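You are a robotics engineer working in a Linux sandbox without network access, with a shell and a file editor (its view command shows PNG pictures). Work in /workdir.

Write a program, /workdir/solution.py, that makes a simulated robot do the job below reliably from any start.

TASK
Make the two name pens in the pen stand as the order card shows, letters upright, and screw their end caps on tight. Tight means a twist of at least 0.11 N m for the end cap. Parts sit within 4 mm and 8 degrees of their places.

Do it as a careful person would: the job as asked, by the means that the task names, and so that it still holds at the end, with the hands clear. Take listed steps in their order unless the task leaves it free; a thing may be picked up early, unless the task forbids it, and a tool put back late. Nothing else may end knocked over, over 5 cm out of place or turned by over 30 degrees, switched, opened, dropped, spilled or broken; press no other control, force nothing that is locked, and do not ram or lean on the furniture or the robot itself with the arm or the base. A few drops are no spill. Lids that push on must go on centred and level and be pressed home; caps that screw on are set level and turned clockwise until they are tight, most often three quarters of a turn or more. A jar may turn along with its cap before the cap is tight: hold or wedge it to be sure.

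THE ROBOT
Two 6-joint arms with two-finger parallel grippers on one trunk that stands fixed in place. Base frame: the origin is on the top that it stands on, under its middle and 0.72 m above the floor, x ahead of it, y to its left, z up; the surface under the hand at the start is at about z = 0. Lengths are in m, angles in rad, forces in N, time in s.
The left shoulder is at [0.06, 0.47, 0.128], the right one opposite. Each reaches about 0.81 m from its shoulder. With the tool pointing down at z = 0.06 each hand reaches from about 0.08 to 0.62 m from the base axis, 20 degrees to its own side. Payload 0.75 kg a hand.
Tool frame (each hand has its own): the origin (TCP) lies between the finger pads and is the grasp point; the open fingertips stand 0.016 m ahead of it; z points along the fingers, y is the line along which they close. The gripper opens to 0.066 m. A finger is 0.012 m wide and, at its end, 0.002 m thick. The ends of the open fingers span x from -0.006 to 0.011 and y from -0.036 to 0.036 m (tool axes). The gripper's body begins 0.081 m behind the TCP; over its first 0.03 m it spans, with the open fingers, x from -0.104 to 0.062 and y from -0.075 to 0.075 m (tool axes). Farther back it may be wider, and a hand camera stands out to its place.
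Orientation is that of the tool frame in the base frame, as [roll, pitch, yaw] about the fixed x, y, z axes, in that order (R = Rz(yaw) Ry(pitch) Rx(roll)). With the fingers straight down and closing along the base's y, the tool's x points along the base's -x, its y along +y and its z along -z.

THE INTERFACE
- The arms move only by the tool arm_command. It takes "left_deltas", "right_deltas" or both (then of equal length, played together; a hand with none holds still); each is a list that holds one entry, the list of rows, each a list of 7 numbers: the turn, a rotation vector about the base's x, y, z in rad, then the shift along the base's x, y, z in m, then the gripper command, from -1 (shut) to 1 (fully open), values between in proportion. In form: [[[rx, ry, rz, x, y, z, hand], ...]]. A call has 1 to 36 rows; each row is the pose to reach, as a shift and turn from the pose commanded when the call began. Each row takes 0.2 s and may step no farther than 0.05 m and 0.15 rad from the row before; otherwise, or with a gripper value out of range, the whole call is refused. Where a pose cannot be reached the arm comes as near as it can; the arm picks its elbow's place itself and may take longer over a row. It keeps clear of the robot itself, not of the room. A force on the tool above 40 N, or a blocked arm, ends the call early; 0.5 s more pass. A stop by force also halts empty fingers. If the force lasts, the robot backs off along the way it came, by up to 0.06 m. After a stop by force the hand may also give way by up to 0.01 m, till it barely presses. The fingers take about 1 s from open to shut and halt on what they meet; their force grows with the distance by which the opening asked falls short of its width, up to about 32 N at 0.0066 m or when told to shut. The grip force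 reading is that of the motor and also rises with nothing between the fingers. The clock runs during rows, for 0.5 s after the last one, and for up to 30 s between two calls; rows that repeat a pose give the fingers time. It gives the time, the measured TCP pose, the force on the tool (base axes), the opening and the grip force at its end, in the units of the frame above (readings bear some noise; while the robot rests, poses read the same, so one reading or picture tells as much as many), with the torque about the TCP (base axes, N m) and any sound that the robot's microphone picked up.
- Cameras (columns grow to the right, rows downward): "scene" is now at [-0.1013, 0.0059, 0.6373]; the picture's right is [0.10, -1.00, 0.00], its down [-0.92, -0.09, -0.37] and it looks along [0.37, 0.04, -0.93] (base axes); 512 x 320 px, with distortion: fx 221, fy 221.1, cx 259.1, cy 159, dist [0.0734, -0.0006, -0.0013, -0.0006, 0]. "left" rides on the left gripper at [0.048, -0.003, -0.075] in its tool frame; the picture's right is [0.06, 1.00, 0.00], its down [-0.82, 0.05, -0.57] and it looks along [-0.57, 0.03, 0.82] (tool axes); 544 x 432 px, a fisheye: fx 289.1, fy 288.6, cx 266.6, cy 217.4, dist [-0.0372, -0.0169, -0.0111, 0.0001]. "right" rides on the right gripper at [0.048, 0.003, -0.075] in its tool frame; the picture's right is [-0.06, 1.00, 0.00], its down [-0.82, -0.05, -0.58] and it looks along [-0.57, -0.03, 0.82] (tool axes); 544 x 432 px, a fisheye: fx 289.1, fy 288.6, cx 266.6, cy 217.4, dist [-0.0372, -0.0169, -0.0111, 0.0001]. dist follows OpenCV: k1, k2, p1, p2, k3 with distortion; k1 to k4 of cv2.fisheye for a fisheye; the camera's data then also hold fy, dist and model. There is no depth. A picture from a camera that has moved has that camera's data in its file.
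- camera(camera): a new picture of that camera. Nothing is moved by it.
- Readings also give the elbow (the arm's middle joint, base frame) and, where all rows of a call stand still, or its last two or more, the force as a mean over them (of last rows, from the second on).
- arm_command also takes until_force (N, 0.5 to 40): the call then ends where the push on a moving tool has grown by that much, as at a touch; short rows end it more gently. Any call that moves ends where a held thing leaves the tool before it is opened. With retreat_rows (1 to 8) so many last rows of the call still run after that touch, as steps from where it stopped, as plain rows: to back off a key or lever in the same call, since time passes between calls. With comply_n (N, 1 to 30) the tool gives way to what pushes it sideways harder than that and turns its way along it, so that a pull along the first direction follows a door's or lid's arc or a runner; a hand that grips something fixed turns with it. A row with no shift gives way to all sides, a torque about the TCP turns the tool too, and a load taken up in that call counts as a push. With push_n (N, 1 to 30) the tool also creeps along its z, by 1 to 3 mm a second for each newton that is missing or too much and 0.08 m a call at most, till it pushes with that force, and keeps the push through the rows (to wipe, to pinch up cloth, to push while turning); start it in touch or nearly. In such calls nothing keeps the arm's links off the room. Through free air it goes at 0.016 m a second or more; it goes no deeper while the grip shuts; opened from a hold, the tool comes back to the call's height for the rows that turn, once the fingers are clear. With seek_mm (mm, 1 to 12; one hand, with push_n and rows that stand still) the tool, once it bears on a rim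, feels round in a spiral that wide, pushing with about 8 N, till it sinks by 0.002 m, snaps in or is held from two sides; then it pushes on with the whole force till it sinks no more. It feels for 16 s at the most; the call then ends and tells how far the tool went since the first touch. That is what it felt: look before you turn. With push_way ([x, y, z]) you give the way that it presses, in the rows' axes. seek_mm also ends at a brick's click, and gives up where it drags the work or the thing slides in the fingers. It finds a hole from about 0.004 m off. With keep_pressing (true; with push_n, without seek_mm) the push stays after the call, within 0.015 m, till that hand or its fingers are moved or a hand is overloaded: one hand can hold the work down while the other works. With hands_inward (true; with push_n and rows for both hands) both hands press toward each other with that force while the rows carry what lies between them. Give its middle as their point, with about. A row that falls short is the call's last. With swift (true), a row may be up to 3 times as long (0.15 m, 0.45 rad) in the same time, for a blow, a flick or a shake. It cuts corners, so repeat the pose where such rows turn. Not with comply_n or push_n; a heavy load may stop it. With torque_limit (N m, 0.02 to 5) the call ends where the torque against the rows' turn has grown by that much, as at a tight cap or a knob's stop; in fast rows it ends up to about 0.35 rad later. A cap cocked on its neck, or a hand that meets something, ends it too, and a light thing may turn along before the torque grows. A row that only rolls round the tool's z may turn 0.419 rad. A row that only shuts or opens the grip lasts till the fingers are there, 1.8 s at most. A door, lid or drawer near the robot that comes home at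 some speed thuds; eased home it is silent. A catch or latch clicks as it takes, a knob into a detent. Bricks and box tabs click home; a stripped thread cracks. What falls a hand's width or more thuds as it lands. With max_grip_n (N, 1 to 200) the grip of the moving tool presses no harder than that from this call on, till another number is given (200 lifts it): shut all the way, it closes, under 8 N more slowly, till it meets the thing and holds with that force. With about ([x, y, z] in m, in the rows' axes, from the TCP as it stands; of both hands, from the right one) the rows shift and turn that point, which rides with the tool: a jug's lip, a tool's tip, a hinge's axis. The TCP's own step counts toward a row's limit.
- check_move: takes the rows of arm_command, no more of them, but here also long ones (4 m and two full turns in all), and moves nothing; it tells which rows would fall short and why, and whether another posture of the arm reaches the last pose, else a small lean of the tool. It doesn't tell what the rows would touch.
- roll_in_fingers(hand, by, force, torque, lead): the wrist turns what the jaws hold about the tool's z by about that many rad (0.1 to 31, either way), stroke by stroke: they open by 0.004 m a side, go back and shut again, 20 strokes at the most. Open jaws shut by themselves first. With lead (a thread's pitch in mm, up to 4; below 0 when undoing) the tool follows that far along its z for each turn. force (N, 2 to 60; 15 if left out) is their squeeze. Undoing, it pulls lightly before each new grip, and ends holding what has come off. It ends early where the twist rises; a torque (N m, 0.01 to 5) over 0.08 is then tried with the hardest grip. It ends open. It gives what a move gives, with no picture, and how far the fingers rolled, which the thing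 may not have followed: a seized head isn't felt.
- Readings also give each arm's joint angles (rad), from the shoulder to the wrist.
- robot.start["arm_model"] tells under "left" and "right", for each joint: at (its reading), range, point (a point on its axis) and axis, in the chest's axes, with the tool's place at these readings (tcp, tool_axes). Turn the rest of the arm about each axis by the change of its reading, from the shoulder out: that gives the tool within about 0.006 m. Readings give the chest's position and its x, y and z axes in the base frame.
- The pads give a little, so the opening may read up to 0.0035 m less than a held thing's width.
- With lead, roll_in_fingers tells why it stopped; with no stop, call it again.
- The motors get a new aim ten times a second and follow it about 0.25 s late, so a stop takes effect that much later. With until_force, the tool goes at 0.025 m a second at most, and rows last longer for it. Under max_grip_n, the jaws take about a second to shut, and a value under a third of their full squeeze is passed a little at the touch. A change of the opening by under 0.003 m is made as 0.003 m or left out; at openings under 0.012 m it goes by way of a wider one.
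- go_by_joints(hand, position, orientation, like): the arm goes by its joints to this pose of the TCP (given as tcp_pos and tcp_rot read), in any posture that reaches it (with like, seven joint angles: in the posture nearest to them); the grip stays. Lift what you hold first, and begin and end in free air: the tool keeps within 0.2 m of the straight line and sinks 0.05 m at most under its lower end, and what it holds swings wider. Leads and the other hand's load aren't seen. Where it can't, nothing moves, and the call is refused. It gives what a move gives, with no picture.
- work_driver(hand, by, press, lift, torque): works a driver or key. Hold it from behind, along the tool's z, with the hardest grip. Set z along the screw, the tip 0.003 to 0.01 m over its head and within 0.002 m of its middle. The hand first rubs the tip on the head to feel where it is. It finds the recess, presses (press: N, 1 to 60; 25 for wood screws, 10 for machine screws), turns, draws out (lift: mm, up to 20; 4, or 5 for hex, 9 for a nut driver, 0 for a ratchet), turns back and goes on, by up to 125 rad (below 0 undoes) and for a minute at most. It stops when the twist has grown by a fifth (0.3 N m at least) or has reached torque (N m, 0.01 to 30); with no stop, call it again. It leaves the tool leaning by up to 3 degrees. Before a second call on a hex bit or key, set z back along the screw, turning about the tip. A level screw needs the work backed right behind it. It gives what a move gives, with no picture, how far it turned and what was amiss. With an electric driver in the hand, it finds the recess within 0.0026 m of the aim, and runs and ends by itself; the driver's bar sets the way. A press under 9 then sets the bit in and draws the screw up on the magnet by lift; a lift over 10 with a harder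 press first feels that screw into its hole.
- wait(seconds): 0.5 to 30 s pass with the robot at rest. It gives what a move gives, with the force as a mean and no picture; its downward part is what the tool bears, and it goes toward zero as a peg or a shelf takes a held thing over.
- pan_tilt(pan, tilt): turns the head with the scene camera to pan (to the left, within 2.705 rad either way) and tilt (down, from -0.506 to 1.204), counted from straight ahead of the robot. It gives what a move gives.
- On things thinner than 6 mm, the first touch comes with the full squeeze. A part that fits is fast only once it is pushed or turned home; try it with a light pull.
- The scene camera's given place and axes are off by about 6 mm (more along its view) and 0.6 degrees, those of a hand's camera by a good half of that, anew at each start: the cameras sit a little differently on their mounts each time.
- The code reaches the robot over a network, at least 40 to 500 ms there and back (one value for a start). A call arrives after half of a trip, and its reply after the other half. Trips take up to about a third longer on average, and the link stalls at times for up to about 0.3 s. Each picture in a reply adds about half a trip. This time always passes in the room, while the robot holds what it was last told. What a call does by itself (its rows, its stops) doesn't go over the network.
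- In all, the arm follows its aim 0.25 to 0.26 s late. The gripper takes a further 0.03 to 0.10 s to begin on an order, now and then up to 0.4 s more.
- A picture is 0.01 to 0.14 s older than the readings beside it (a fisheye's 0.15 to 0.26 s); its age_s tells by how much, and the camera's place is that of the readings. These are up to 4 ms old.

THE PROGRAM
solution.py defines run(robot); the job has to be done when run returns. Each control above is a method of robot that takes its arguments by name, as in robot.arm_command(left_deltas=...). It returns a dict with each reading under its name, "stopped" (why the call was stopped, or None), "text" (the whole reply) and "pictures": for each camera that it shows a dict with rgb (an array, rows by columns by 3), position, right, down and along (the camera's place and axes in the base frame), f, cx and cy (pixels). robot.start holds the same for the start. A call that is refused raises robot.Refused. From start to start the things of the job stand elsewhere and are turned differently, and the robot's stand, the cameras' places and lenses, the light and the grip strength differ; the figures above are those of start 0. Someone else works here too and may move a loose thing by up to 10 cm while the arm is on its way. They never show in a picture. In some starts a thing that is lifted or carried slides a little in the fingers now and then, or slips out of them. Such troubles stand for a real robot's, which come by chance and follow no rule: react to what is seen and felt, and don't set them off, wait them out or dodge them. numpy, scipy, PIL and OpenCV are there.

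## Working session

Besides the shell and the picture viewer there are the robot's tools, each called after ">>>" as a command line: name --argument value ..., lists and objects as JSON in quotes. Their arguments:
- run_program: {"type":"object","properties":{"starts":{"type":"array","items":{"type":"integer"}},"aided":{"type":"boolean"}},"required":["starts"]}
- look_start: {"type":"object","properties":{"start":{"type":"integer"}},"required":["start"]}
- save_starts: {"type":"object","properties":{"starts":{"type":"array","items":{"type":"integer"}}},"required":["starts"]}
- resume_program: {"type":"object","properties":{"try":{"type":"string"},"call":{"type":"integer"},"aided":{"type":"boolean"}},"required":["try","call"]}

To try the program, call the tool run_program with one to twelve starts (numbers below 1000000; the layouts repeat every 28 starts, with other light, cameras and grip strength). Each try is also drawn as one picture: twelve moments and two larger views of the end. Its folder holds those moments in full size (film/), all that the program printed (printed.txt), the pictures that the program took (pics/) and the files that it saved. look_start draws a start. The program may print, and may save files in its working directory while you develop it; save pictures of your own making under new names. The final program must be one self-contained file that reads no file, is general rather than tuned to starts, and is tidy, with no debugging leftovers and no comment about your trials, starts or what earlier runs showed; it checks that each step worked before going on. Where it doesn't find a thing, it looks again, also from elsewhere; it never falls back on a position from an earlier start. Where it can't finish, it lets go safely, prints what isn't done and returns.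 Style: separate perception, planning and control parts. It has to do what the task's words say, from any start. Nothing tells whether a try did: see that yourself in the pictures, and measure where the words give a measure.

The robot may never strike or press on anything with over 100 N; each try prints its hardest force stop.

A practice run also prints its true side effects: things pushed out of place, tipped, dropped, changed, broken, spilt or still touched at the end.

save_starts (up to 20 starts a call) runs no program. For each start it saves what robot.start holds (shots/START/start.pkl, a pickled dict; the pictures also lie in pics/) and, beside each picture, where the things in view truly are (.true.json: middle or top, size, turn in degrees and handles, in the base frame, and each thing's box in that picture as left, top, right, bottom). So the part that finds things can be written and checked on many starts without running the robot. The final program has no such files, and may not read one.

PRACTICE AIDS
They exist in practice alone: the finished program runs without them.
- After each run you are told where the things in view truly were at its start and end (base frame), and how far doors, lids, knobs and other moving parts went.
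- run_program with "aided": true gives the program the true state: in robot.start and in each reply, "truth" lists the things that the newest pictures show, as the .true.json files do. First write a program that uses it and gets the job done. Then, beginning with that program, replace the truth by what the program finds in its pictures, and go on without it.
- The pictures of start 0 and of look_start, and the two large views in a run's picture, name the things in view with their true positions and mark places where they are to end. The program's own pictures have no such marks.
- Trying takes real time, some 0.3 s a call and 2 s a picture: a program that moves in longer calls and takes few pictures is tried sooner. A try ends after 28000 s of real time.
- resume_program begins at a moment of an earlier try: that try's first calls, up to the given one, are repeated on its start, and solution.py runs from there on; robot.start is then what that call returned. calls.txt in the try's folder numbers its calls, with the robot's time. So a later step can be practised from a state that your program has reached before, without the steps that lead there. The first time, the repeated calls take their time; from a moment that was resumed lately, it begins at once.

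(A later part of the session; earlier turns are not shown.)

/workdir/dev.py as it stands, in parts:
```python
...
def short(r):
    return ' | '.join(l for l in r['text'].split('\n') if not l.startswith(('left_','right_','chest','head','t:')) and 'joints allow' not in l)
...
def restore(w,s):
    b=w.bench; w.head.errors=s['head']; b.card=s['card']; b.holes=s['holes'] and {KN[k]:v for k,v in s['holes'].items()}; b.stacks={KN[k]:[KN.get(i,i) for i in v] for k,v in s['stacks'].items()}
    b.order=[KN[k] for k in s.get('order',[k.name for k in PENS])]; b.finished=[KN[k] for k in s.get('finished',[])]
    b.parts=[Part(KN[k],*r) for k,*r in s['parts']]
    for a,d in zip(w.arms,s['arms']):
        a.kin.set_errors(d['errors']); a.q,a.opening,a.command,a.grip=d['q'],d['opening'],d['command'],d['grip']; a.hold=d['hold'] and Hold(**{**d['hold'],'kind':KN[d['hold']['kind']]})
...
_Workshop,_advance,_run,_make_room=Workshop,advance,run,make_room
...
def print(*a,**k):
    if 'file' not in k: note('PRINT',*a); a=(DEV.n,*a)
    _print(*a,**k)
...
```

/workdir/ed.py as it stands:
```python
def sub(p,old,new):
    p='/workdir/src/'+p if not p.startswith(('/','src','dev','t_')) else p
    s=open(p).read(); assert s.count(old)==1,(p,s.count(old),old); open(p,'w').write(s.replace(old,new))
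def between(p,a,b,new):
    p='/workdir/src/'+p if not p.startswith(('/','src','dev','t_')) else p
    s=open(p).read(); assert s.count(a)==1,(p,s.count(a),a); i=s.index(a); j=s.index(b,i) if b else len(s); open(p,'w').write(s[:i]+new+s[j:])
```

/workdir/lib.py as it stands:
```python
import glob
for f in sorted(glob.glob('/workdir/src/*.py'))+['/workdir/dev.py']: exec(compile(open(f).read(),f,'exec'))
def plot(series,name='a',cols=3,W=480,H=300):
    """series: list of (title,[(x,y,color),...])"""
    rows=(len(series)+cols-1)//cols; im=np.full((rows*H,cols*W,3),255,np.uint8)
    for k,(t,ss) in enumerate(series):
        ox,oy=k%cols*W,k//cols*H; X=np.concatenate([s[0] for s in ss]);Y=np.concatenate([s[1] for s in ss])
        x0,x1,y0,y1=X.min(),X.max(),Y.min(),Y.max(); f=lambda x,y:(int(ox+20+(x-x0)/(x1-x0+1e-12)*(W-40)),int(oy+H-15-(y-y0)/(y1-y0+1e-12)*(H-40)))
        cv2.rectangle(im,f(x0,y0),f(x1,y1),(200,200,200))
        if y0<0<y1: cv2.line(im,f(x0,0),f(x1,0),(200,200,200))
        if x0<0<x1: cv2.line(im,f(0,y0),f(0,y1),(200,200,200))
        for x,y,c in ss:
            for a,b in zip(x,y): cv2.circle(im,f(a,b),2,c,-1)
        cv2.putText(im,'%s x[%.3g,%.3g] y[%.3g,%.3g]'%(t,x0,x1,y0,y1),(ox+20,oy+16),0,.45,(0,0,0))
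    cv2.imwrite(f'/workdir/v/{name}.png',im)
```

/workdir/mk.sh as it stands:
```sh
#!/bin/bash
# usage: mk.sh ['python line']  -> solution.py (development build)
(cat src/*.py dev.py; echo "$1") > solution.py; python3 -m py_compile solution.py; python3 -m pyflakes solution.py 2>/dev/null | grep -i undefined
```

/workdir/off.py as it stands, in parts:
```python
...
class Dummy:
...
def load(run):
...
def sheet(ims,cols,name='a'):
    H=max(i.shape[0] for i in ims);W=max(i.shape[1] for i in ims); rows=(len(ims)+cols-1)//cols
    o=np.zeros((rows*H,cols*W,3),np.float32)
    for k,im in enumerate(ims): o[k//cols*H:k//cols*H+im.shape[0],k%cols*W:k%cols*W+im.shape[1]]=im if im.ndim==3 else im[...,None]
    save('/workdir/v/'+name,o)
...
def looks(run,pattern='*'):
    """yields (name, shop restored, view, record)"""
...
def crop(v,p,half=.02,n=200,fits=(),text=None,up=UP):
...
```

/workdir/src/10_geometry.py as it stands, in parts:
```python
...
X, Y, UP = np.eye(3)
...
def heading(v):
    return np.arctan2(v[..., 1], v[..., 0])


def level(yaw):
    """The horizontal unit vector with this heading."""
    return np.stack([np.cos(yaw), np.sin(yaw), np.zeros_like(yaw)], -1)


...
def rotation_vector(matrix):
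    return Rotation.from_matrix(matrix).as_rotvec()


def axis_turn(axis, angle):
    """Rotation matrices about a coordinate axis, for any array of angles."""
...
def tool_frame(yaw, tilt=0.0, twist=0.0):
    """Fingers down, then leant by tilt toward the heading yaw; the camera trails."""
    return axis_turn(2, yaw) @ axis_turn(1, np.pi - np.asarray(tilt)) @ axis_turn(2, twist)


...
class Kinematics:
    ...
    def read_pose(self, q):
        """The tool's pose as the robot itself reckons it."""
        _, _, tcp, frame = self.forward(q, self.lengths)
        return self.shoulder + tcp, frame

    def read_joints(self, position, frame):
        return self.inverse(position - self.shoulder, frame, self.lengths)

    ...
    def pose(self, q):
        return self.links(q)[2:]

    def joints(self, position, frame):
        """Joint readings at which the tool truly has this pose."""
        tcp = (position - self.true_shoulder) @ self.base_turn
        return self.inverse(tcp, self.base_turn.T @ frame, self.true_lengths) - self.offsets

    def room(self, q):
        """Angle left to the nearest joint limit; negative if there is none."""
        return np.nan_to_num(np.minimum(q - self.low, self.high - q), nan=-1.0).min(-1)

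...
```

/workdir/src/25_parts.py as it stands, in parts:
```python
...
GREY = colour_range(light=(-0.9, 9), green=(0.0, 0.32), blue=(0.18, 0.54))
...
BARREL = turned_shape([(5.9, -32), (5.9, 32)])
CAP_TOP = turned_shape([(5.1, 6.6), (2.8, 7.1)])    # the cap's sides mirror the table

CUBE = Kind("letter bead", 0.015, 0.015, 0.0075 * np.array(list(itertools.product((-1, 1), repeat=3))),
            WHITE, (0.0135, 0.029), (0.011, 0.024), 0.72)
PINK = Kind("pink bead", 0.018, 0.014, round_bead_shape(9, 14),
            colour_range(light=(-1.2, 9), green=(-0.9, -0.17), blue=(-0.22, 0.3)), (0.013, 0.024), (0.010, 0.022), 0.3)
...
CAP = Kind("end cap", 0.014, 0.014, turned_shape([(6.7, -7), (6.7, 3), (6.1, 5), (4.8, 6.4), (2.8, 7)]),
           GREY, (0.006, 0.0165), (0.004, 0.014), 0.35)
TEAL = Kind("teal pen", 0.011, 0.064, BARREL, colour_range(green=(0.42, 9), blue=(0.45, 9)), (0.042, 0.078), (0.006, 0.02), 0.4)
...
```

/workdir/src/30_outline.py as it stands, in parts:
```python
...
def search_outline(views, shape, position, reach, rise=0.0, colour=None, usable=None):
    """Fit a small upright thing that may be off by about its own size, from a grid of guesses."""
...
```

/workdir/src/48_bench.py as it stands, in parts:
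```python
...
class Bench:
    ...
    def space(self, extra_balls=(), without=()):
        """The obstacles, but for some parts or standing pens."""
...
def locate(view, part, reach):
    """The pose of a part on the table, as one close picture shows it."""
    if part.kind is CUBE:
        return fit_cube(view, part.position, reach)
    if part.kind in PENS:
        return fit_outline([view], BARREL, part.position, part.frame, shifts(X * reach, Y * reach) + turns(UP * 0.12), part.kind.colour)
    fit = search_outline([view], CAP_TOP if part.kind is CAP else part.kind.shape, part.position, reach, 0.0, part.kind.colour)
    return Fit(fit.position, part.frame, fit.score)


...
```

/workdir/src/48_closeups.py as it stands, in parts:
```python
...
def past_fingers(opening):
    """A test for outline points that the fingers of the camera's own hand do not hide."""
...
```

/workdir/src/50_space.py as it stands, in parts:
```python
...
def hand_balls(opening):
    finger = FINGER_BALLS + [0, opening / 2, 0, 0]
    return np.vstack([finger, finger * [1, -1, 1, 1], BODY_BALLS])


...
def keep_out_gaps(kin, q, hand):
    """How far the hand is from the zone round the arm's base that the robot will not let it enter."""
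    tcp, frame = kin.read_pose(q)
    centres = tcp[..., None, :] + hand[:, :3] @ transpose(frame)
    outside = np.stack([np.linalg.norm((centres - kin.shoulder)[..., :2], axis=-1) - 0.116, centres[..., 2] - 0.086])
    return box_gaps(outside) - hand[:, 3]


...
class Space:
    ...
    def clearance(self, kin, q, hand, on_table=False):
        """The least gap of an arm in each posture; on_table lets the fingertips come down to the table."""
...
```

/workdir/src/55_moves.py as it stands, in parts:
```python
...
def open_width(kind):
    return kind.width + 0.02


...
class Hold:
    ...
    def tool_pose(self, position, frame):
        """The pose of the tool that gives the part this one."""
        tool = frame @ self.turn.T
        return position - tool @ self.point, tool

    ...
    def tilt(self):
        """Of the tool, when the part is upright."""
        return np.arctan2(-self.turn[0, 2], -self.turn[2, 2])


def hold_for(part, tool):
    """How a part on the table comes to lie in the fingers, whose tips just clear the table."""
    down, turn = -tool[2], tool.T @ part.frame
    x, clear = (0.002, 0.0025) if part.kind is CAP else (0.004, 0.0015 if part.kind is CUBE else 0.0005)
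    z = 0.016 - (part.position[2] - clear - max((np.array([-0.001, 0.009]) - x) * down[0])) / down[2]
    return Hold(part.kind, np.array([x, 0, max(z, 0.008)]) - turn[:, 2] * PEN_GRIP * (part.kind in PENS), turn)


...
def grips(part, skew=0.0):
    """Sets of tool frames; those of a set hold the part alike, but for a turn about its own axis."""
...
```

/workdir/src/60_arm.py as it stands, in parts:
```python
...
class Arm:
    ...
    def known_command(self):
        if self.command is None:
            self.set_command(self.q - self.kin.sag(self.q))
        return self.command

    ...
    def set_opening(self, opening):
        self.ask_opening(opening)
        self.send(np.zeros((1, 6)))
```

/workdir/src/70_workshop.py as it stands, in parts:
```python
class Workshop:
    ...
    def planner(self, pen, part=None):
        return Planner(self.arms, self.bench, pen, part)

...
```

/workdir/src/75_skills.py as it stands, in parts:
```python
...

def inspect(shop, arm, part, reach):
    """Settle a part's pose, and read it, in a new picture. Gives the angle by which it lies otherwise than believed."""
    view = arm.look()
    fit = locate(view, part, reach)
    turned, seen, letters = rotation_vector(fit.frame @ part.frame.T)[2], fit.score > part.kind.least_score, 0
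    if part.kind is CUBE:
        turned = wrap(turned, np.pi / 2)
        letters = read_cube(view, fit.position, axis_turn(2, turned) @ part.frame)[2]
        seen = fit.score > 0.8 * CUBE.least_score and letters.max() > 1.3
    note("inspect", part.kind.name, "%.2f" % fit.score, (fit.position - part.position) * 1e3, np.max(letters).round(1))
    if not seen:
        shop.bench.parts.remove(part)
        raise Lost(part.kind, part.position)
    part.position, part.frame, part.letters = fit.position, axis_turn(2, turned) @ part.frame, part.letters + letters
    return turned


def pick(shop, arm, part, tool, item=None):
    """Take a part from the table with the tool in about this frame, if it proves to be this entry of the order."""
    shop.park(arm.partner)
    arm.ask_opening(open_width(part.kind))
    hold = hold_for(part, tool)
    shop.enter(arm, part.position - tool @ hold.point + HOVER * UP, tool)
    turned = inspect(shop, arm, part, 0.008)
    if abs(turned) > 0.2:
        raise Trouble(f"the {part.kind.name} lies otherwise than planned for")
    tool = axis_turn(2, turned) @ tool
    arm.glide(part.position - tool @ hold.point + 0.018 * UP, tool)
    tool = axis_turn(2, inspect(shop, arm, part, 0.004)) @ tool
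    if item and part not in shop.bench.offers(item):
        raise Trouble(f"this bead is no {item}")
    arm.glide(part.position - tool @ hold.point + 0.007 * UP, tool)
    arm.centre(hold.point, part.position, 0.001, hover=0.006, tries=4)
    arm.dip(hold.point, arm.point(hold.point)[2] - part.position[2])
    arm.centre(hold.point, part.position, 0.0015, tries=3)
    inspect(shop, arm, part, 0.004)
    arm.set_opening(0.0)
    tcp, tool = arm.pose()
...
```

```bash
cd /workdir && cat > t_cap.py <<'E'
from off import *
ims=[]
for run in ['049','050','048']:
  for d in sorted(glob.glob(f'runs/{run}*')):
    nm=d[5:]
    ns=[int(l.split()[0]) for l in open(d+'/log.txt') if ' inspect end cap' in l]
    for n in ns:
      if nm=='050_start40' and n>760: continue
      for name,w,v,r in looks(nm,'%04d*'%n):
        b=w.bench; tcp=v.arm.pose()[0]
        p=min([p for p in b.parts if p.kind is CAP],key=lambda p:np.linalg.norm((p.position-tcp)[:2]))
        f1=search_outline([v],CAP_TOP,p.position,.006,0,GREY)
        f2=search_outline([v],CAP.shape,p.position,.006,0,None,past_fingers(v.arm.opening))
        f3=search_outline([v],CAP_TOP,p.position,.006,0,None)
        off=[search_outline([v],CAP.shape,p.position+o,.006,0,None,past_fingers(v.arm.opening)).score for o in (v.arm.pose()[1][:,0]*[.03,.03,0],)]
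        print(nm,n,'%.2f %.2f %.2f off %.2f'%(f1.score,f2.score,f3.score,off[0]),(f2.position-f1.position)[:2]*1e3,(f3.position-f1.position)[:2]*1e3)
        if n==ns[0] or n==ns[-1]: ims.append(crop(v,p.position,.016,200,[(CAP_TOP,f1),(CAP.shape,f2)],'%s %d %.2f %.2f'%(nm[-2:],n,f1.score,f2.score)))
sheet(ims[:28],7)
E
python3 t_cap.py
```

```text
0 049_start28 464 0.57 0.40 0.60 off 0.14 [ 0.3 -0.4] [ 0.2 -0. ]
0 049_start28 466 0.55 0.42 0.60 off 0.12 [ 0.2 -0.3] [ 0.3 -0. ]
0 049_start28 470 0.49 0.38 0.59 off 0.15 [ 0.1 -0.7] [ 0.1 -0. ]
0 049_start28 878 0.57 0.33 0.60 off 0.13 [-2.7 -1.3] [ 0.1 -0. ]
0 049_start28 880 0.52 0.33 0.57 off 0.12 [ 0.  -0.6] [ 0.1 -0.1]
0 049_start28 884 0.53 0.36 0.60 off 0.14 [-0.  -0.2] [0.1 0.1]
0 049_start31 408 0.68 0.42 0.68 off 0.08 [ 0.1 -0.4] [ 0.  -0.1]
0 049_start31 410 0.58 0.39 0.65 off 0.09 [ 0.4 -0.1] [0. 0.]
0 049_start31 416 0.55 0.38 0.65 off 0.09 [-0.  -1.2] [-0.   0.2]
0 049_start32 725 0.64 0.43 0.65 off 0.11 [0.1 1. ] [0.1 0.1]
0 049_start32 727 0.67 0.40 0.68 off 0.12 [0.4 0.6] [0.1 0.1]
0 049_start32 731 0.63 0.51 0.70 off 0.12 [ 0.  -0.2] [ 0.  -0.1]
0 049_start35 368 0.62 0.41 0.65 off 0.23 [0.7 0.2] [0.2 0. ]
0 049_start35 370 0.62 0.43 0.66 off 0.26 [0.5 0.1] [ 0.2 -0. ]
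0 049_start35 380 0.63 0.45 0.66 off 0.22 [ 0.5 -0.1] [0.1 0.1]
0 050_start33 560 0.58 0.42 0.65 off 0.13 [0.2 0.5] [-0.   0.2]
0 050_start33 562 0.57 0.40 0.67 off 0.12 [0.8 0.7] [0.5 0.3]
0 050_start33 569 0.59 0.50 0.72 off 0.11 [ 0.6 -0.1] [0.5 0.2]
0 050_start34 358 0.52 0.35 0.52 off 0.16 [-0.3 -0. ] [-0. -0.]
0 050_start34 360 0.47 0.39 0.50 off 0.15 [-0.2  0.3] [-0.1 -0. ]
0 050_start34 367 0.51 0.44 0.54 off 0.15 [-0.   0.2] [0. 0.]
0 050_start36 403 0.72 0.46 0.72 off 0.09 [-0.1  0. ] [-0.  0.]
0 050_start36 405 0.68 0.44 0.68 off 0.06 [0.4 0.2] [0. 0.]
0 050_start36 410 0.65 0.48 0.65 off 0.07 [ 1.  -0.1] [0. 0.]
0 050_start36 426 0.51 0.40 0.57 off 0.10 [-0.1  0.4] [0.1 0. ]
0 050_start36 428 0.48 0.41 0.57 off 0.10 [-0.3  0.2] [ 0.2 -0.1]
0 050_start36 433 0.49 0.42 0.60 off 0.12 [0.  0.2] [ 0.1 -0.1]
0 050_start36 773 0.47 0.36 0.62 off 0.07 [-0.  -0.8] [ 0.1 -0.1]
0 050_start36 775 0.40 0.37 0.64 off 0.08 [-0.7 -0.3] [-0.3 -0. ]
0 050_start36 780 0.38 0.38 0.58 off 0.09 [-0.2 -0.4] [-0.   0.1]
0 050_start37 349 0.73 0.52 0.73 off 0.12 [ 0.4 -0.1] [0. 0.]
0 050_start37 351 0.73 0.51 0.73 off 0.09 [ 0.4 -0.1] [0. 0.]
0 050_start37 354 0.76 0.54 0.76 off 0.10 [0.3 0.1] [0. 0.]
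0 050_start37 371 0.62 0.40 0.63 off 0.09 [0.6 0.4] [ 0. -0.]
0 050_start37 373 0.62 0.38 0.63 off 0.09 [0.5 0.2] [ 0.1 -0.1]
0 050_start37 377 0.59 0.40 0.61 off 0.09 [-0.   0.4] [-0.  0.]
0 050_start37 719 0.62 0.34 0.62 off 0.10 [ 2.  -0.1] [ 0. -0.]
0 050_start37 721 0.63 0.34 0.63 off 0.09 [ 0.2 -0.6] [0. 0.]
0 050_start37 726 0.59 0.35 0.63 off 0.08 [-0.7 -1.3] [ 0.  -0.1]
0 050_start38 337 0.56 0.40 0.60 off 0.12 [-0.1 -0.2] [ 0. -0.]
0 050_start38 339 0.54 0.37 0.57 off 0.11 [-0.1 -0.3] [-0.  -0.1]
0 050_start38 344 0.53 0.42 0.59 off 0.12 [-0.2  0.2] [0. 0.]
0 050_start38 744 0.46 0.37 0.57 off 0.10 [-0.2 -0. ] [-0.2  0. ]
0 050_start38 746 0.52 0.38 0.56 off 0.11 [0.1 0. ] [-0.  0.]
0 050_start38 751 0.66 0.42 0.66 off 0.11 [0.1 0.1] [-0.  -0.1]
0 050_start38 767 0.57 0.41 0.64 off 0.10 [ 0.2 -0.1] [ 0.2 -0. ]
0 050_start38 769 0.53 0.41 0.64 off 0.10 [0.2 0.2] [0.3 0. ]
0 050_start38 773 0.57 0.43 0.66 off 0.11 [0.2 0.5] [0.1 0.1]
0 050_start39 351 0.44 0.41 0.60 off 0.13 [3.  0.3] [-0.1  0.2]
0 050_start39 353 0.30 0.37 0.61 off 0.13 [0.9 0.6] [-3.   0.8]
0 050_start39 358 0.38 0.49 0.65 off 0.15 [-0.1 -0.1] [0. 0.]
0 050_start39 719 0.55 0.36 0.62 off 0.07 [0.9 0.3] [0.1 0.1]
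0 050_start39 721 0.57 0.37 0.62 off 0.06 [0.1 0.3] [0.1 0.1]
0 050_start39 725 0.60 0.39 0.65 off 0.09 [-0.1  0.4] [-0.  0.]
0 050_start39 741 0.56 0.40 0.65 off 0.13 [3.6 0.4] [ 0.1 -0.3]
0 050_start39 743 0.56 0.39 0.71 off 0.14 [ 1.8 -1. ] [ 0.1 -0.2]
0 050_start39 748 0.63 0.53 0.75 off 0.16 [ 0.2 -0.3] [ 0.3 -0.2]
0 050_start40 363 0.57 0.38 0.57 off 0.09 [-0.1  0.4] [0. 0.]
0 050_start40 365 0.59 0.40 0.59 off 0.08 [-0. -0.] [0. 0.]
0 050_start40 369 0.70 0.47 0.70 off 0.09 [0.2 0.4] [0. 0.]
0 050_start40 385 0.66 0.42 0.66 off 0.09 [-0.1 -0. ] [-0. -0.]
0 050_start40 387 0.65 0.46 0.65 off 0.09 [-0.1  0.1] [0. 0.]
0 050_start40 393 0.75 0.49 0.75 off 0.08 [-0.1  0.5] [0. 0.]
0 050_start40 747 0.25 0.44 0.58 off 0.11 [1.9 1.7] [1.8 1.5]
0 050_start41 364 0.65 0.46 0.67 off 0.08 [0.5 0.5] [-0. -0.]
0 050_start41 366 0.66 0.46 0.71 off 0.09 [0.2 0.2] [0. 0.]
0 050_start41 370 0.69 0.48 0.72 off 0.13 [0.2 0.5] [-0.1  0. ]
0 050_start41 386 0.62 0.41 0.63 off 0.07 [ 0.1 -0.6] [ 0.1 -0.1]
0 050_start41 388 0.58 0.36 0.59 off 0.08 [-0.6  0.2] [-0.  -0.1]
0 050_start41 392 0.61 0.40 0.65 off 0.09 [-0.5  0.2] [-0.1  0. ]
0 050_start41 733 0.66 0.46 0.68 off 0.08 [ 0.4 -0.5] [ 0. -0.]
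0 050_start41 735 0.72 0.42 0.75 off 0.08 [ 0.4 -0.4] [ 0.1 -0. ]
0 050_start41 739 0.74 0.49 0.77 off 0.09 [ 0.3 -0.1] [0. 0.]
0 050_start41 755 0.62 0.40 0.65 off 0.08 [0.7 0.5] [0.2 0.2]
0 050_start41 757 0.63 0.40 0.65 off 0.10 [0.6 0.2] [0.1 0.1]
0 050_start41 762 0.72 0.49 0.73 off 0.13 [0.  0.1] [0.1 0.1]
0 050_start81 403 0.56 0.37 0.57 off 0.10 [ 0.7 -0.5] [ 0.1 -0. ]
0 050_start81 405 0.57 0.36 0.58 off 0.11 [ 0.7 -0.3] [ 0.  -0.1]
0 050_start81 409 0.60 0.37 0.62 off 0.12 [-0.  -0.3] [ 0. -0.]
0 050_start81 799 0.57 0.35 0.58 off 0.20 [-0.3 -0.2] [-0.1 -0. ]
0 050_start81 801 0.53 0.36 0.54 off 0.19 [-0.2 -0.1] [ 0. -0.]
0 050_start81 805 0.65 0.39 0.65 off 0.18 [-0.1  0.1] [ 0.  -0.1]
0 048_start2 331 0.70 0.50 0.72 off 0.12 [0.1 0. ] [ 0. -0.]
0 048_start2 333 0.71 0.46 0.72 off 0.12 [0.2 0. ] [ 0.1 -0. ]
0 048_start2 337 0.69 0.49 0.69 off 0.15 [0.6 0.2] [0. 0.]
0 048_start2 353 0.62 0.39 0.64 off 0.12 [0.7 0.5] [ 0.2 -0.1]
0 048_start2 355 0.59 0.39 0.59 off 0.11 [-0.3 -0. ] [ 0.2 -0.1]
0 048_start2 359 0.65 0.44 0.65 off 0.12 [-0.1  0.6] [ 0. -0.]
```

View /workdir/v/a.png

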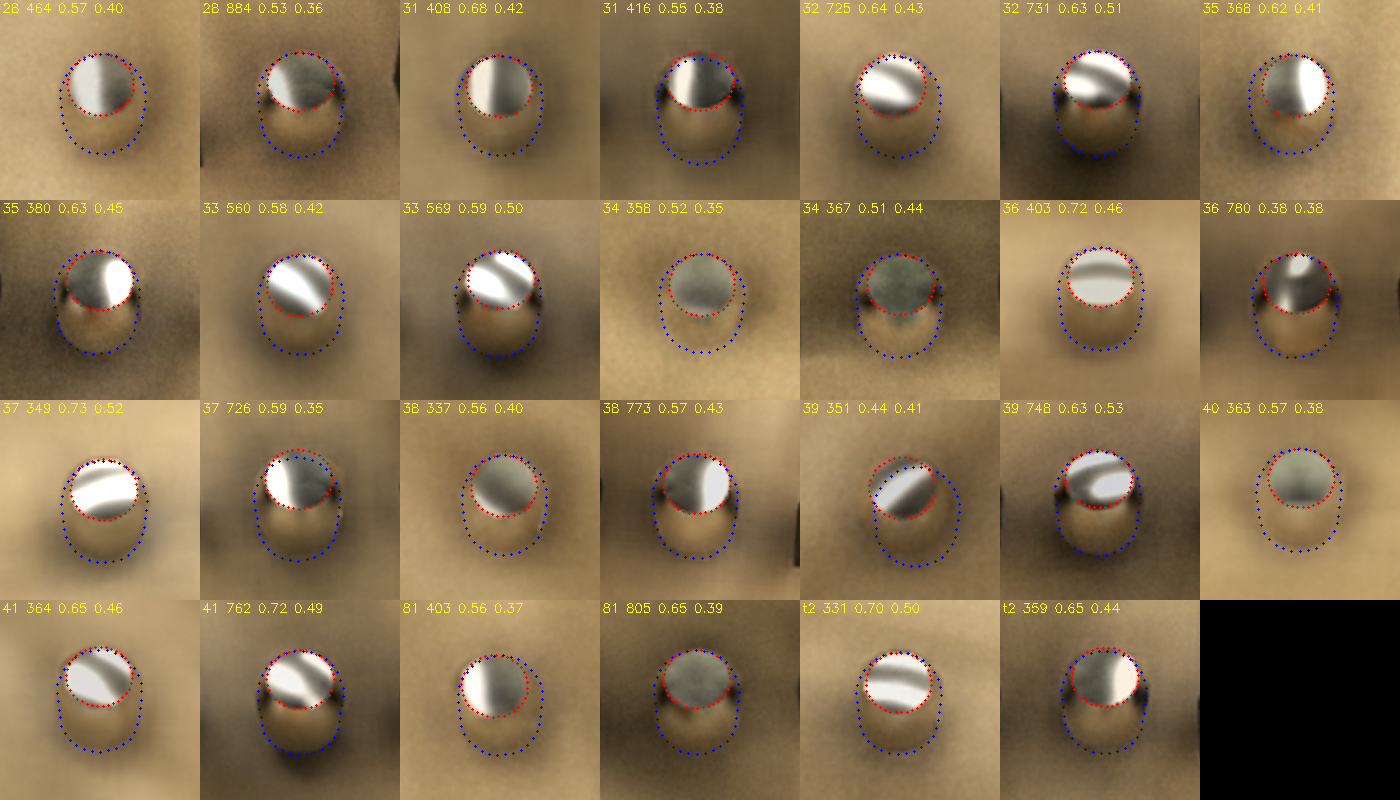

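```bash
cd /workdir && cat > t_cap2.py <<'E'
from off import *
ims=[]
soft=lambda rgb:0.6+0.4*GREY(rgb)
for nm,ns in [('050_start39',[351,353,358]),('050_start40',[747,763,777,790]),('050_start36',[773,775,780])]:
    for n in ns:
      for name,w,v,r in looks(nm,'%04d*'%n):
        b=w.bench; tcp=v.arm.pose()[0]
        p=min([p for p in b.parts if p.kind is CAP],key=lambda p:np.linalg.norm((p.position-tcp)[:2]))
        f1=search_outline([v],CAP_TOP,p.position,.006,0,soft)
        f3=search_outline([v],CAP_TOP,p.position,.006,0,None)
        ims.append(crop(v,p.position,.016,260,[(CAP_TOP,f1),(CAP_TOP,f3)],'%s %d %.2f %.2f'%(nm[-2:],n,f1.score,f3.score)))
sheet(ims,5)
E
python3 t_cap2.py
```

```text
(no output)
```

View /workdir/v/a.png

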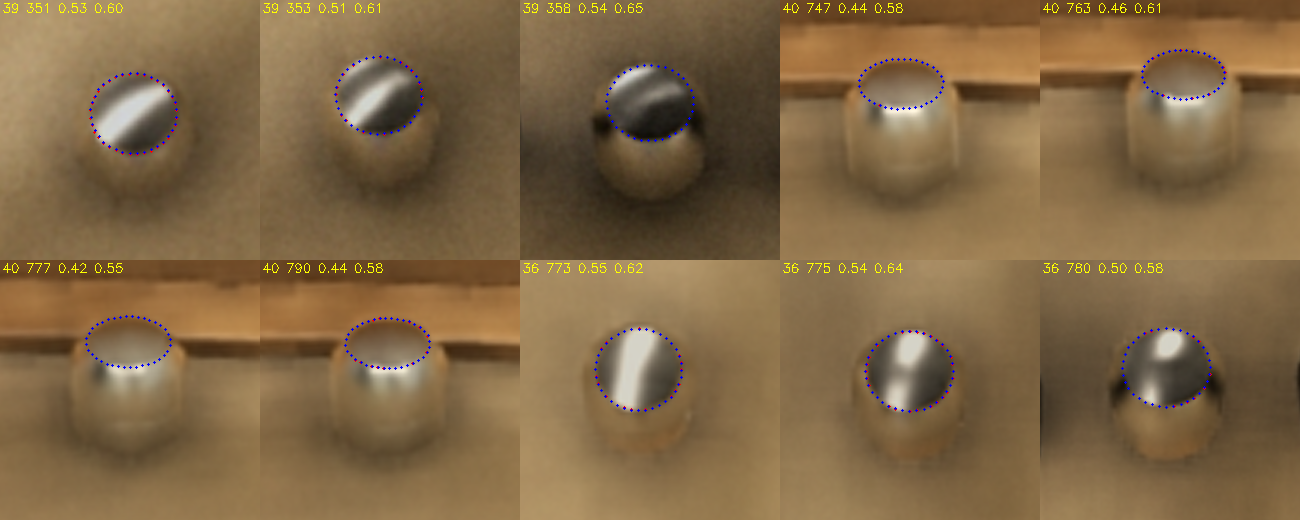

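```bash
cd /workdir && python3 - <<'E'
from ed import *
sub('48_bench.py','''    fit = search_outline([view], CAP_TOP if part.kind is CAP else part.kind.shape, part.position, reach, 0.0, part.kind.colour)
''','''    shape, colour = (CAP_TOP, None) if part.kind is CAP else (part.kind.shape, part.kind.colour)
    fit = search_outline([view], shape, part.position, reach, 0.0, colour)
''')
sub('25_parts.py','GREY, (0.006, 0.0165), (0.004, 0.014), 0.35)','GREY, (0.006, 0.0165), (0.004, 0.014), 0.42)')
sub('25_parts.py',"# the cap's sides mirror the table","# the only clear outline on a cap, which mirrors its surroundings")
sub('75_skills.py','def inspect(shop, arm, part, reach):','def inspect(shop, arm, part, reach, strictness):')
sub('75_skills.py','fit.score > part.kind.least_score, 0','fit.score > strictness * part.kind.least_score, 0')
sub('75_skills.py','seen = fit.score > 0.8 * CUBE.least_score and letters.max() > 1.3','seen = letters.max() > 1.3')
sub('75_skills.py','inspect(shop, arm, part, 0.008)','inspect(shop, arm, part, 0.008, 0.9)')
sub('75_skills.py','tool = axis_turn(2, inspect(shop, arm, part, 0.004)) @ tool','tool = axis_turn(2, inspect(shop, arm, part, 0.004, 0.7)) @ tool')
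sub('75_skills.py','    inspect(shop, arm, part, 0.004)\n','    inspect(shop, arm, part, 0.004, 0.6)\n')
E
cat lib.py | head -20; cat t_plan.py | head -40; cat src/10_geometry.py | sed -n 60,170p
cat > t_33.py <<'E'
from off import *
run,n=sys.argv[1],int(sys.argv[2])
d=glob.glob(f'runs/{run}*')[0]
w=_Workshop(Dummy(pickle.load(open(d+'/start.pkl','rb')))); restore(w,pickle.load(open(f'{d}/state_{n}.pkl','rb')))
b=w.bench; part=[p for p in b.parts if p.kind is PINK][0]; print(part.position*1e3,[ (p.kind.name,(p.position*1e3).round()) for p in b.parts if np.linalg.norm(p.position-part.position)<.15])
a=w.arms[1]; pl=w.planner(TEAL,part); rows=[]
for tools in grips(part):
    h=hold_for(part,tools[0]); pos,fr=h.tool_pose(part.position,tools@h.turn)
    q=a.kin.joints(pos[:,None]+np.outer([0,.02,.05],UP),fr[:,None]); room=a.kin.room(q).min(1); hand=hand_balls(open_width(PINK))
    for k in range(len(tools)):
        if np.isfinite(q[k]).all():
            rows.append((min(room[k]*.1,pl.space(a,[]).clearance(a.kin,q[k],hand,True).min())*1e3,room[k],keep_out_gaps(a.kin,q[k],hand).min()*1e3,h.tilt(),np.degrees(heading(tools[k][:,1]))-90,q[k,0]))
np.set_printoptions(precision=2)
for r in sorted(rows,key=lambda r:-r[0])[:12]: print('%.1f room %.3f keep %.1f tilt %.1f yaw %.0f'%r[:5],r[5])
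print(a.kin.low,a.kin.high,a.kin.errors)
E
python3 t_33.py 050_start33 310
```

```text
import glob
for f in sorted(glob.glob('/workdir/src/*.py'))+['/workdir/dev.py']: exec(compile(open(f).read(),f,'exec'))
def plot(series,name='a',cols=3,W=480,H=300):
    """series: list of (title,[(x,y,color),...])"""
    rows=(len(series)+cols-1)//cols; im=np.full((rows*H,cols*W,3),255,np.uint8)
    for k,(t,ss) in enumerate(series):
        ox,oy=k%cols*W,k//cols*H; X=np.concatenate([s[0] for s in ss]);Y=np.concatenate([s[1] for s in ss])
        x0,x1,y0,y1=X.min(),X.max(),Y.min(),Y.max(); f=lambda x,y:(int(ox+20+(x-x0)/(x1-x0+1e-12)*(W-40)),int(oy+H-15-(y-y0)/(y1-y0+1e-12)*(H-40)))
        cv2.rectangle(im,f(x0,y0),f(x1,y1),(200,200,200))
        if y0<0<y1: cv2.line(im,f(x0,0),f(x1,0),(200,200,200))
        if x0<0<x1: cv2.line(im,f(0,y0),f(0,y1),(200,200,200))
        for x,y,c in ss:
            for a,b in zip(x,y): cv2.circle(im,f(a,b),2,c,-1)
        cv2.putText(im,'%s x[%.3g,%.3g] y[%.3g,%.3g]'%(t,x0,x1,y0,y1),(ox+20,oy+16),0,.45,(0,0,0))
    cv2.imwrite(f'/workdir/v/{name}.png',im)
from off import *
from off import _Workshop
def world(s):
    w=_Workshop(Dummy(pickle.load(open(f'shots/{s}/start.pkl','rb')))); b=w.bench; T=truth(s); b.card=find_card(w.first_view); b.holes=find_stand(w.first_view)
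    for t in T:
        k=NAMES.get(t['name'])
        if k in PENS: F=pen_frame(np.radians(t['yaw']-90)); b.parts.append(Part(k,np.array(t['centre'][:2]+[.0055])-.05*F[:,2],F))
        elif k: b.parts.append(Part(k,np.array(t['centre'][:2]+[resting_height(k)]),axis_turn(2,np.radians(t['yaw']))))
    S=np.array([p for sp,p in sightings(w.first_view) if sp.kind in (CUBE,PINK,YELLOW)]); T_=np.array([p.position for p in b.parts if p.kind not in PENS]); D=cdist(S,T_)
    off=(T_[D.argmin(1)]-S)[D.min(1)<.03]; off=np.median(off,0)*[1,1,0]
    for k in b.holes: b.holes[k]=b.holes[k]+off
    return w
if __name__=='__main__':
  for s in range(int(sys.argv[1]),int(sys.argv[2])):
    for order in ((TEAL,PURPLE),(PURPLE,TEAL)):
        w=world(s); b=w.bench; out=[]; t=time.time(); cubes=[p for p in b.parts if p.kind is CUBE]; seq={TEAL:cubes[:6],PURPLE:cubes[6:]}
        for pen in order:
            for item in [pen,*ORDER[pen],CAP]:
                c=[p for p in b.parts if p.kind is item] if not isinstance(item,str) else seq[pen][:1]
                if isinstance(item,str): seq[pen]=seq[pen][1:]
                if not c and item is CAP: c=[Part(CAP,np.array([.33,-.38,.007]))]; b.parts+=c
                if c:
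                    part=c[0]; p=Planner(w.arms,b,pen,part).plan(w.rng); b.parts.remove(part)
                    if p.cost>3 or p.stopover or item in PENS: out.append('%s%s%s%.1f'%(item if isinstance(item,str) else item.name[:3],'' if p.arm is None else p.arm.side[0].upper(),'*' if p.stopover else ':',p.cost))
                if item is pen: b.stacks[pen]=[]
                else: b.stacks[pen].append(item)
        print(s,((b.holes[TEAL]+b.holes[PURPLE])/2)[:2].round(2),' '.join(out),'%.0fs'%(time.time()-t),flush=True)

def tool_frame(yaw, tilt=0.0, twist=0.0):
    """Fingers down, then leant by tilt toward the heading yaw; the camera trails."""
    return axis_turn(2, yaw) @ axis_turn(1, np.pi - np.asarray(tilt)) @ axis_turn(2, twist)


def apply(matrices, vectors):
    return np.einsum("...ij,...j->...i", matrices, vectors)


def transpose(matrices):
    return np.swapaxes(matrices, -1, -2)


class Kinematics:
    """Closed-form model of one arm, with the errors that calibration finds in it.

    Joints: waist, shoulder, elbow, forearm roll, wrist pitch, wrist twist. The
    wrist pitch is kept positive, so that no path crosses the wrist's singularity.
    """

    JOINTS = [0, 1, 3, 4, 5, 6]
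    ERROR_SPREAD = np.repeat([0.003, 0.005, 0.015, 0.05, 0.008, 0.003, 0.0015], 3)

    def __init__(self, model, chest):
        at, limits, point, axis = (np.array(model[key])[self.JOINTS] for key in ("at", "range", "point", "axis"))
        upper, fore, hand = point[2] - point[1], point[4] - point[2], np.array(model["tcp"]) - point[4]
        self.signs = np.sign([axis[0, 2], 1, 1, axis[3] @ fore, 1, axis[5] @ hand])
        self.shoulder = point[1] + chest
        self.lengths = np.linalg.norm([upper, fore, hand], axis=1)
        self.crook = np.arctan2(upper @ level(at[0] * self.signs[0]), upper[2]) - at[1]
        self.low, self.high = limits[:, 0] + 0.1, limits[:, 1] - 0.1
        self.low[[2, 4]] = 0.45, 0.3
        self.set_errors(0 * self.ERROR_SPREAD)

    def set_errors(self, errors):
        """Camera shift and turn, six joint offsets, base turn and shift, three link lengths."""
        self.errors = errors
        self.offsets, self.base_turn, self.true_shoulder = errors[6:12], rotation(errors[12:15]), self.shoulder + errors[15:18]
        self.true_lengths = self.lengths + errors[18:]

    def forward(self, q, lengths):
        """Elbow, wrist, TCP and tool frame, from the shoulder."""
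        waist = axis_turn(2, q[..., 0])
        elbow = lengths[0] * (waist @ axis_turn(1, q[..., 1] + self.crook))[..., 2]
        forearm = waist @ axis_turn(1, q[..., 1] + q[..., 2])
        wrist = elbow + lengths[1] * forearm[..., 2]
        frame = forearm @ axis_turn(2, q[..., 3]) @ axis_turn(1, q[..., 4]) @ axis_turn(2, q[..., 5])
        return elbow, wrist, wrist + lengths[2] * frame[..., 2], frame

    def inverse(self, tcp, frame, lengths):
        """Joints for a pose given from the shoulder; NaN where it is out of reach."""
        upper, fore, hand = lengths
        wrist = tcp - hand * frame[..., 2]
        out, up = np.hypot(wrist[..., 0], wrist[..., 1]), wrist[..., 2]
        with np.errstate(invalid="ignore"):
            bend = np.arccos((out ** 2 + up ** 2 - upper ** 2 - fore ** 2) / (2 * upper * fore))
        lean = np.arctan2(out, up) - np.arctan2(fore * np.sin(bend), upper + fore * np.cos(bend))
        waist = heading(wrist)
        m = transpose(axis_turn(2, waist) @ axis_turn(1, lean + bend)) @ frame
        return np.stack(np.broadcast_arrays(
            waist, lean - self.crook, bend + self.crook, np.arctan2(m[..., 1, 2], m[..., 0, 2]),
            np.arccos(np.clip(m[..., 2, 2], -1, 1)), np.arctan2(m[..., 2, 1], -m[..., 2, 0])), -1)

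    def read_pose(self, q):
        """The tool's pose as the robot itself reckons it."""
        _, _, tcp, frame = self.forward(q, self.lengths)
        return self.shoulder + tcp, frame

    def read_joints(self, position, frame):
        return self.inverse(position - self.shoulder, frame, self.lengths)

    def links(self, q):
        """True elbow, wrist, TCP and tool frame."""
        *points, frame = self.forward(q + self.offsets, self.true_lengths)
        return *(point @ self.base_turn.T + self.true_shoulder for point in points), self.base_turn @ frame

    def pose(self, q):
        return self.links(q)[2:]

    def joints(self, position, frame):
        """Joint readings at which the tool truly has this pose."""
        tcp = (position - self.true_shoulder) @ self.base_turn
        return self.inverse(tcp, self.base_turn.T @ frame, self.true_lengths) - self.offsets

    def room(self, q):
        """Angle left to the nearest joint limit; negative if there is none."""
        return np.nan_to_num(np.minimum(q - self.low, self.high - q), nan=-1.0).min(-1)

    def sag(self, q):
        """How far the soft joints give under the arm's own weight."""
        elbow, wrist, tcp, _ = self.forward(q, self.lengths)
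        out, sag = level(q[..., 0]), np.zeros(np.shape(q))
        on_elbow = ((1.3 * (wrist - elbow) + 0.35 * (tcp - wrist)) * out).sum(-1)
        sag[..., 1] = 0.003 + 0.015 * (on_elbow + 2.2 * (elbow * out).sum(-1))
        sag[..., 2] = 0.022 * on_elbow
        slope, roll, pitch = q[..., 1] + q[..., 2], q[..., 3], q[..., 4]
        sag[..., 3] = -0.008 * np.sin(slope) * np.sin(roll) * np.sin(pitch)
        sag[..., 4] = 0.008 * (np.cos(slope) * np.sin(pitch) + np.sin(slope) * np.cos(roll) * np.cos(pitch))
        return sag

    def jacobian(self, q, point):
        """Motion of a point that rides with the tool, per joint."""
        position, frame = self.pose(q + 1e-5 * np.vstack([np.zeros(6), np.eye(6)]))
        moved = position + frame @ point
        return (moved[1:] - moved[0]).T / 1e-5

    def raised(self, q, height):
        """The posture in which a turn of the shoulder alone has lifted the tool by this much."""
        return q + np.eye(6)[1] * height / self.jacobian(q, np.zeros(3))[2, 1]Traceback (most recent call last):
  File "/workdir/t_33.py", line 4, in <module>
    w=_Workshop(Dummy(pickle.load(open(d+'/start.pkl','rb')))); restore(w,pickle.load(open(f'{d}/state_{n}.pkl','rb')))
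      ^^^^^^^^^
NameError: name '_Workshop' is not defined. Did you mean: 'Workshop'?
```

```bash
cd /workdir && sed -i '1a from lib import _Workshop' t_33.py && python3 t_33.py 050_start33 310; grep -rhi "keeps clear\|robot itself\|its own\|base" runs/0[0-4]*/printed.txt | sed 's/^[0-9 ]*//' | cut -c1-220 | sort | uniq -c | sort -rn | head -8
```

```text
0 [ 131.3 -366.5    7. ] [('pink bead', array([ 131., -366.,    7.]))]
0 -5.1 room 0.569 keep -5.1 tilt -0.7 yaw 60 [ 0.98  0.14  2.44  0.04  1.31 -0.08]
0 -5.4 room 0.518 keep -5.4 tilt -0.6 yaw 60 [ 0.98  0.05  2.49  0.04  1.24 -0.09]
0 -5.7 room 0.464 keep -5.7 tilt -0.5 yaw 60 [ 0.97 -0.03  2.54  0.04  1.17 -0.09]
0 -5.7 room 0.410 keep -5.7 tilt -0.4 yaw 60 [ 0.97 -0.12  2.6   0.05  1.11 -0.1 ]
0 -5.7 room 0.354 keep -5.7 tilt -0.3 yaw 60 [ 0.97 -0.21  2.65  0.05  1.04 -0.1 ]
0 -7.3 room 0.567 keep -7.3 tilt -0.7 yaw 45 [ 0.84  0.13  2.44  0.13  1.31 -0.02]
0 -7.9 room 0.515 keep -7.9 tilt -0.6 yaw 45 [ 0.85  0.05  2.49  0.12  1.24 -0.01]
0 -8.3 room -0.081 keep -8.3 tilt 0.3 yaw -120 [ 0.96 -0.24  2.67  0.05  1.05  3.04]
0 -8.4 room 0.462 keep -8.4 tilt -0.5 yaw 45 [ 0.86 -0.03  2.54  0.12  1.17  0.  ]
0 -8.8 room 0.548 keep -8.8 tilt -0.7 yaw 30 [0.71 0.12 2.46 0.21 1.29 0.05]
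0 -8.8 room 0.408 keep -8.8 tilt -0.4 yaw 45 [ 0.86 -0.12  2.6   0.12  1.1   0.01]
0 -8.8 room -0.088 keep -6.1 tilt 0.4 yaw -120 [ 0.97 -0.15  2.62  0.05  1.12  3.04]
0 [-2.95 -1.72  0.45 -2.95  0.3  -2.95] [2.95 1.12 3.01 2.95 2.1  2.95] [ 0.01  0.   -0.01 -0.   -0.   -0.    0.02 -0.   -0.01 -0.08 -0.03  0.07 -0.    0.01  0.01 -0.    0.   -0.    0.   -0.   -0.  ]
```

```bash
cd /workdir && cat > x_probe.py <<'E'
def advance(shop,pen):
    a=shop.arms[1]; rb=a.robot; c=a.known_command(); p0,f0=a.kin.read_pose(c); first=True
    for opening in (0.038,0.026):
      a.set_opening(opening)
      for az in (56,):
        for tilt,dyaw in ((0,0),(-.35,0),(-.7,0),(0,180),(.4,180),(.7,180),(0,90),(0,30),(-.5,30)):
          for z in (0.0155,):
            tool=tool_frame(np.radians(az+dyaw),tilt); lo,hi=0.09,0.16; txt=''
            for _ in range(7):
                r=(lo+hi)/2; p=a.kin.shoulder*[1,1,0]+r*level(np.radians(az))+z*UP
                rv=rotation_vector(tool@f0.T); g=a.grip
                rows=[[*rv,*(p+.06*level(np.radians(az))+.1*UP-p0),g],[*rv,*(p+.06*level(np.radians(az))-p0),g],[*rv,*(p-p0),g]]
                rep=rb.check_move(right_deltas=[[list(map(float,x)) for x in rows]]); s=short(rep)
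                if 'short' in s and 'No row' not in s and 'no row' not in s: lo=r; txt=s
                else: hi=r; ok=s
            p=a.kin.shoulder*[1,1,0]+hi*level(np.radians(az))+z*UP
            print(opening,tilt,dyaw,'r %.1f'%(hi*1e3),'model gap %.1f'%(keep_out_gaps(a.kin,a.kin.read_joints(p,tool),hand_balls(opening)).min()*1e3))
            if first: print(txt[:400]); print(ok[:200]); first=False
    raise Enough
E
./mk.sh "RESUME=('050_start33',310)
$(cat x_probe.py)"
```

```text
(no output)
```

>>> resume_program --try "050_start33" --call 310

```text
start 33: the program ran to its end; ended at 496 s after 128 calls; force stops 0; side effects: none; picture: runs/051_start33/film.png
truly, at the start (base frame, m): teal pen middle [0.195, -0.182, 0.006], turned 179.0 degrees; letter bead middle [0.275, 0.442, 0.008], turned -138.0 degrees; letter bead middle [0.245, 0.177, 0.008], turned -145.0 degrees; letter bead middle [0.184, 0.285, 0.008], turned -165.0 degrees; letter bead middle [0.479, 0.311, 0.008], turned 133.0 degrees; letter bead middle [0.448, 0.081, 0.008], turned 51.0 degrees; letter bead middle [0.425, 0.01, 0.008], turned 116.0 degrees; pink round bead middle [0.123, -0.364, 0.007], turned 38.0 degrees; purple pen middle [0.291, -0.23, 0.006], turned -179.0 degrees; yellow round bead middle [0.4, -0.148, 0.011], turned 112.0 degrees; letter bead middle [0.361, 0.165, 0.008], turned 141.0 degrees; letter bead middle [0.127, 0.14, 0.008], turned -49.0 degrees; letter bead middle [0.133, 0.212, 0.008], turned 179.0 degrees; letter bead middle [0.37, 0.036, 0.008], turned 20.0 degrees; yellow round bead middle [0.349, -0.076, 0.011], turned 15.0 degrees; end cap middle [0.14, -0.008, 0.007], turned 78.0 degrees
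truly, at the end (base frame, m): teal pen middle [0.274, 0.097, 0.099], turned -158.0 degrees; letter bead middle [0.277, 0.098, 0.151], turned -89.0 degrees; letter bead middle [0.275, 0.097, 0.106], turned -87.0 degrees; letter bead middle [0.275, 0.097, 0.121], turned -87.0 degrees; letter bead middle [0.277, 0.097, 0.136], turned 3.0 degrees; letter bead middle [0.274, 0.097, 0.091], turned 1.0 degrees; letter bead middle [0.278, 0.098, 0.166], turned 90.0 degrees; pink round bead middle [0.123, -0.364, 0.007], turned 38.0 degrees; purple pen middle [0.291, -0.23, 0.006], turned -179.0 degrees; yellow round bead middle [0.4, -0.148, 0.011], turned 112.0 degrees; letter bead middle [0.361, 0.165, 0.008], turned 141.0 degrees; letter bead middle [0.127, 0.14, 0.008], turned -49.0 degrees; letter bead middle [0.133, 0.212, 0.008], turned 179.0 degrees; letter bead middle [0.37, 0.036, 0.008], turned 20.0 degrees; yellow round bead middle [0.349, -0.076, 0.011], turned 15.0 degrees; end cap middle [0.14, -0.008, 0.007], turned 78.0 degrees
318 0.038 0 0 r 139.8 model gap -4.0
318 right hand would fall short: row 3 (row 3: the arm would meet the robot's body; short by 0.004 m and 0.0 rad; no clear posture reaches the last pose from here; it does with the tool turned by [-0.262, -0.052, 0.0] rad about the base axes)
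318 every row is in reach
325 0.038 -0.35 0 r 120.6 model gap -7.3
332 0.038 -0.7 0 r 114.6 model gap -15.9
339 0.038 0 180 r 160.0 model gap 9.5
346 0.038 0.4 180 r 160.0 model gap 33.9
353 0.038 0.7 180 r 160.0 model gap 34.9
360 0.038 0 90 r 160.0 model gap -6.6
367 0.038 0 30 r 145.8 model gap -14.9
374 0.038 -0.5 30 r 121.7 model gap -17.4
382 0.026 0 0 r 140.3 model gap -4.8
389 0.026 -0.35 0 r 121.2 model gap -7.8
396 0.026 -0.7 0 r 115.2 model gap -16.4
403 0.026 0 180 r 160.0 model gap 9.5
410 0.026 0.4 180 r 160.0 model gap 33.9
417 0.026 0.7 180 r 160.0 model gap 34.3
424 0.026 0 90 r 160.0 model gap -0.6
431 0.026 0 30 r 145.8 model gap -12.7
438 0.026 -0.5 30 r 121.7 model gap -15.0
438 calls 438 t 483.4 real 25
```

```bash
cd /workdir && cat > x_probe.py <<'E'
def advance(shop,pen):
    a=shop.arms[1]; rb=a.robot; c=a.known_command(); p0,f0=a.kin.read_pose(c); rng=np.random.default_rng(0); out=[]
    for opening in (0.046,0.034):
      a.set_opening(opening)
      for k in range(70):
            az,tilt,dyaw,z=rng.uniform(20,85),rng.uniform(-.8,.2),rng.uniform(-80,80),rng.uniform(0.005,.03) if k%4 else rng.uniform(.03,.07)
            tool=tool_frame(np.radians(az+dyaw),tilt); lo,hi=0.08,0.208; txt=''
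            for _ in range(7):
                r=(lo+hi)/2; p=a.kin.shoulder*[1,1,0]+r*level(np.radians(az))+z*UP
                rv=rotation_vector(tool@f0.T); g=a.grip
                rows=[[*rv,*(p+.1*level(np.radians(az))+.1*UP-p0),g],[*rv,*(p+.1*level(np.radians(az))-p0),g],[*rv,*(p-p0),g]]
                rep=rb.check_move(right_deltas=[[list(map(float,x)) for x in rows]]); s=short(rep)
                if 'would fall short' in s: lo=r; txt=s
                else: hi=r
            out.append((opening,az,tilt,dyaw,z,hi,txt))
    pickle.dump(out,open('probe.pkl','wb'))
    raise Enough
E
./mk.sh "RESUME=('050_start33',310)
$(cat x_probe.py)"
```

```text
(no output)
```

>>> resume_program --try "050_start33" --call 310

```text
start 33: the program ran to its end; ended at 671 s after 982 calls; force stops 0; side effects: none; picture: runs/052_start33/film.png
truly, at the start (base frame, m): teal pen middle [0.195, -0.182, 0.006], turned 179.0 degrees; letter bead middle [0.275, 0.442, 0.008], turned -138.0 degrees; letter bead middle [0.245, 0.177, 0.008], turned -145.0 degrees; letter bead middle [0.184, 0.285, 0.008], turned -165.0 degrees; letter bead middle [0.479, 0.311, 0.008], turned 133.0 degrees; letter bead middle [0.448, 0.081, 0.008], turned 51.0 degrees; letter bead middle [0.425, 0.01, 0.008], turned 116.0 degrees; pink round bead middle [0.123, -0.364, 0.007], turned 38.0 degrees; purple pen middle [0.291, -0.23, 0.006], turned -179.0 degrees; yellow round bead middle [0.4, -0.148, 0.011], turned 112.0 degrees; letter bead middle [0.361, 0.165, 0.008], turned 141.0 degrees; letter bead middle [0.127, 0.14, 0.008], turned -49.0 degrees; letter bead middle [0.133, 0.212, 0.008], turned 179.0 degrees; letter bead middle [0.37, 0.036, 0.008], turned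 20.0 degrees; yellow round bead middle [0.349, -0.076, 0.011], turned 15.0 degrees; end cap middle [0.14, -0.008, 0.007], turned 78.0 degrees
truly, at the end (base frame, m): teal pen middle [0.274, 0.097, 0.099], turned -158.0 degrees; letter bead middle [0.277, 0.098, 0.151], turned -89.0 degrees; letter bead middle [0.275, 0.097, 0.106], turned -87.0 degrees; letter bead middle [0.275, 0.097, 0.121], turned -87.0 degrees; letter bead middle [0.277, 0.097, 0.136], turned 3.0 degrees; letter bead middle [0.274, 0.097, 0.091], turned 1.0 degrees; letter bead middle [0.278, 0.098, 0.166], turned 90.0 degrees; pink round bead middle [0.123, -0.364, 0.007], turned 38.0 degrees; purple pen middle [0.291, -0.23, 0.006], turned -179.0 degrees; yellow round bead middle [0.4, -0.148, 0.011], turned 112.0 degrees; letter bead middle [0.361, 0.165, 0.008], turned 141.0 degrees; letter bead middle [0.127, 0.14, 0.008], turned -49.0 degrees; letter bead middle [0.133, 0.212, 0.008], turned 179.0 degrees; letter bead middle [0.37, 0.036, 0.008], turned 20.0 degrees; yellow round bead middle [0.349, -0.076, 0.011], turned 15.0 degrees; end cap middle [0.14, -0.008, 0.007], turned 78.0 degrees
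1292 calls 1292 t 570.7 real 162
```

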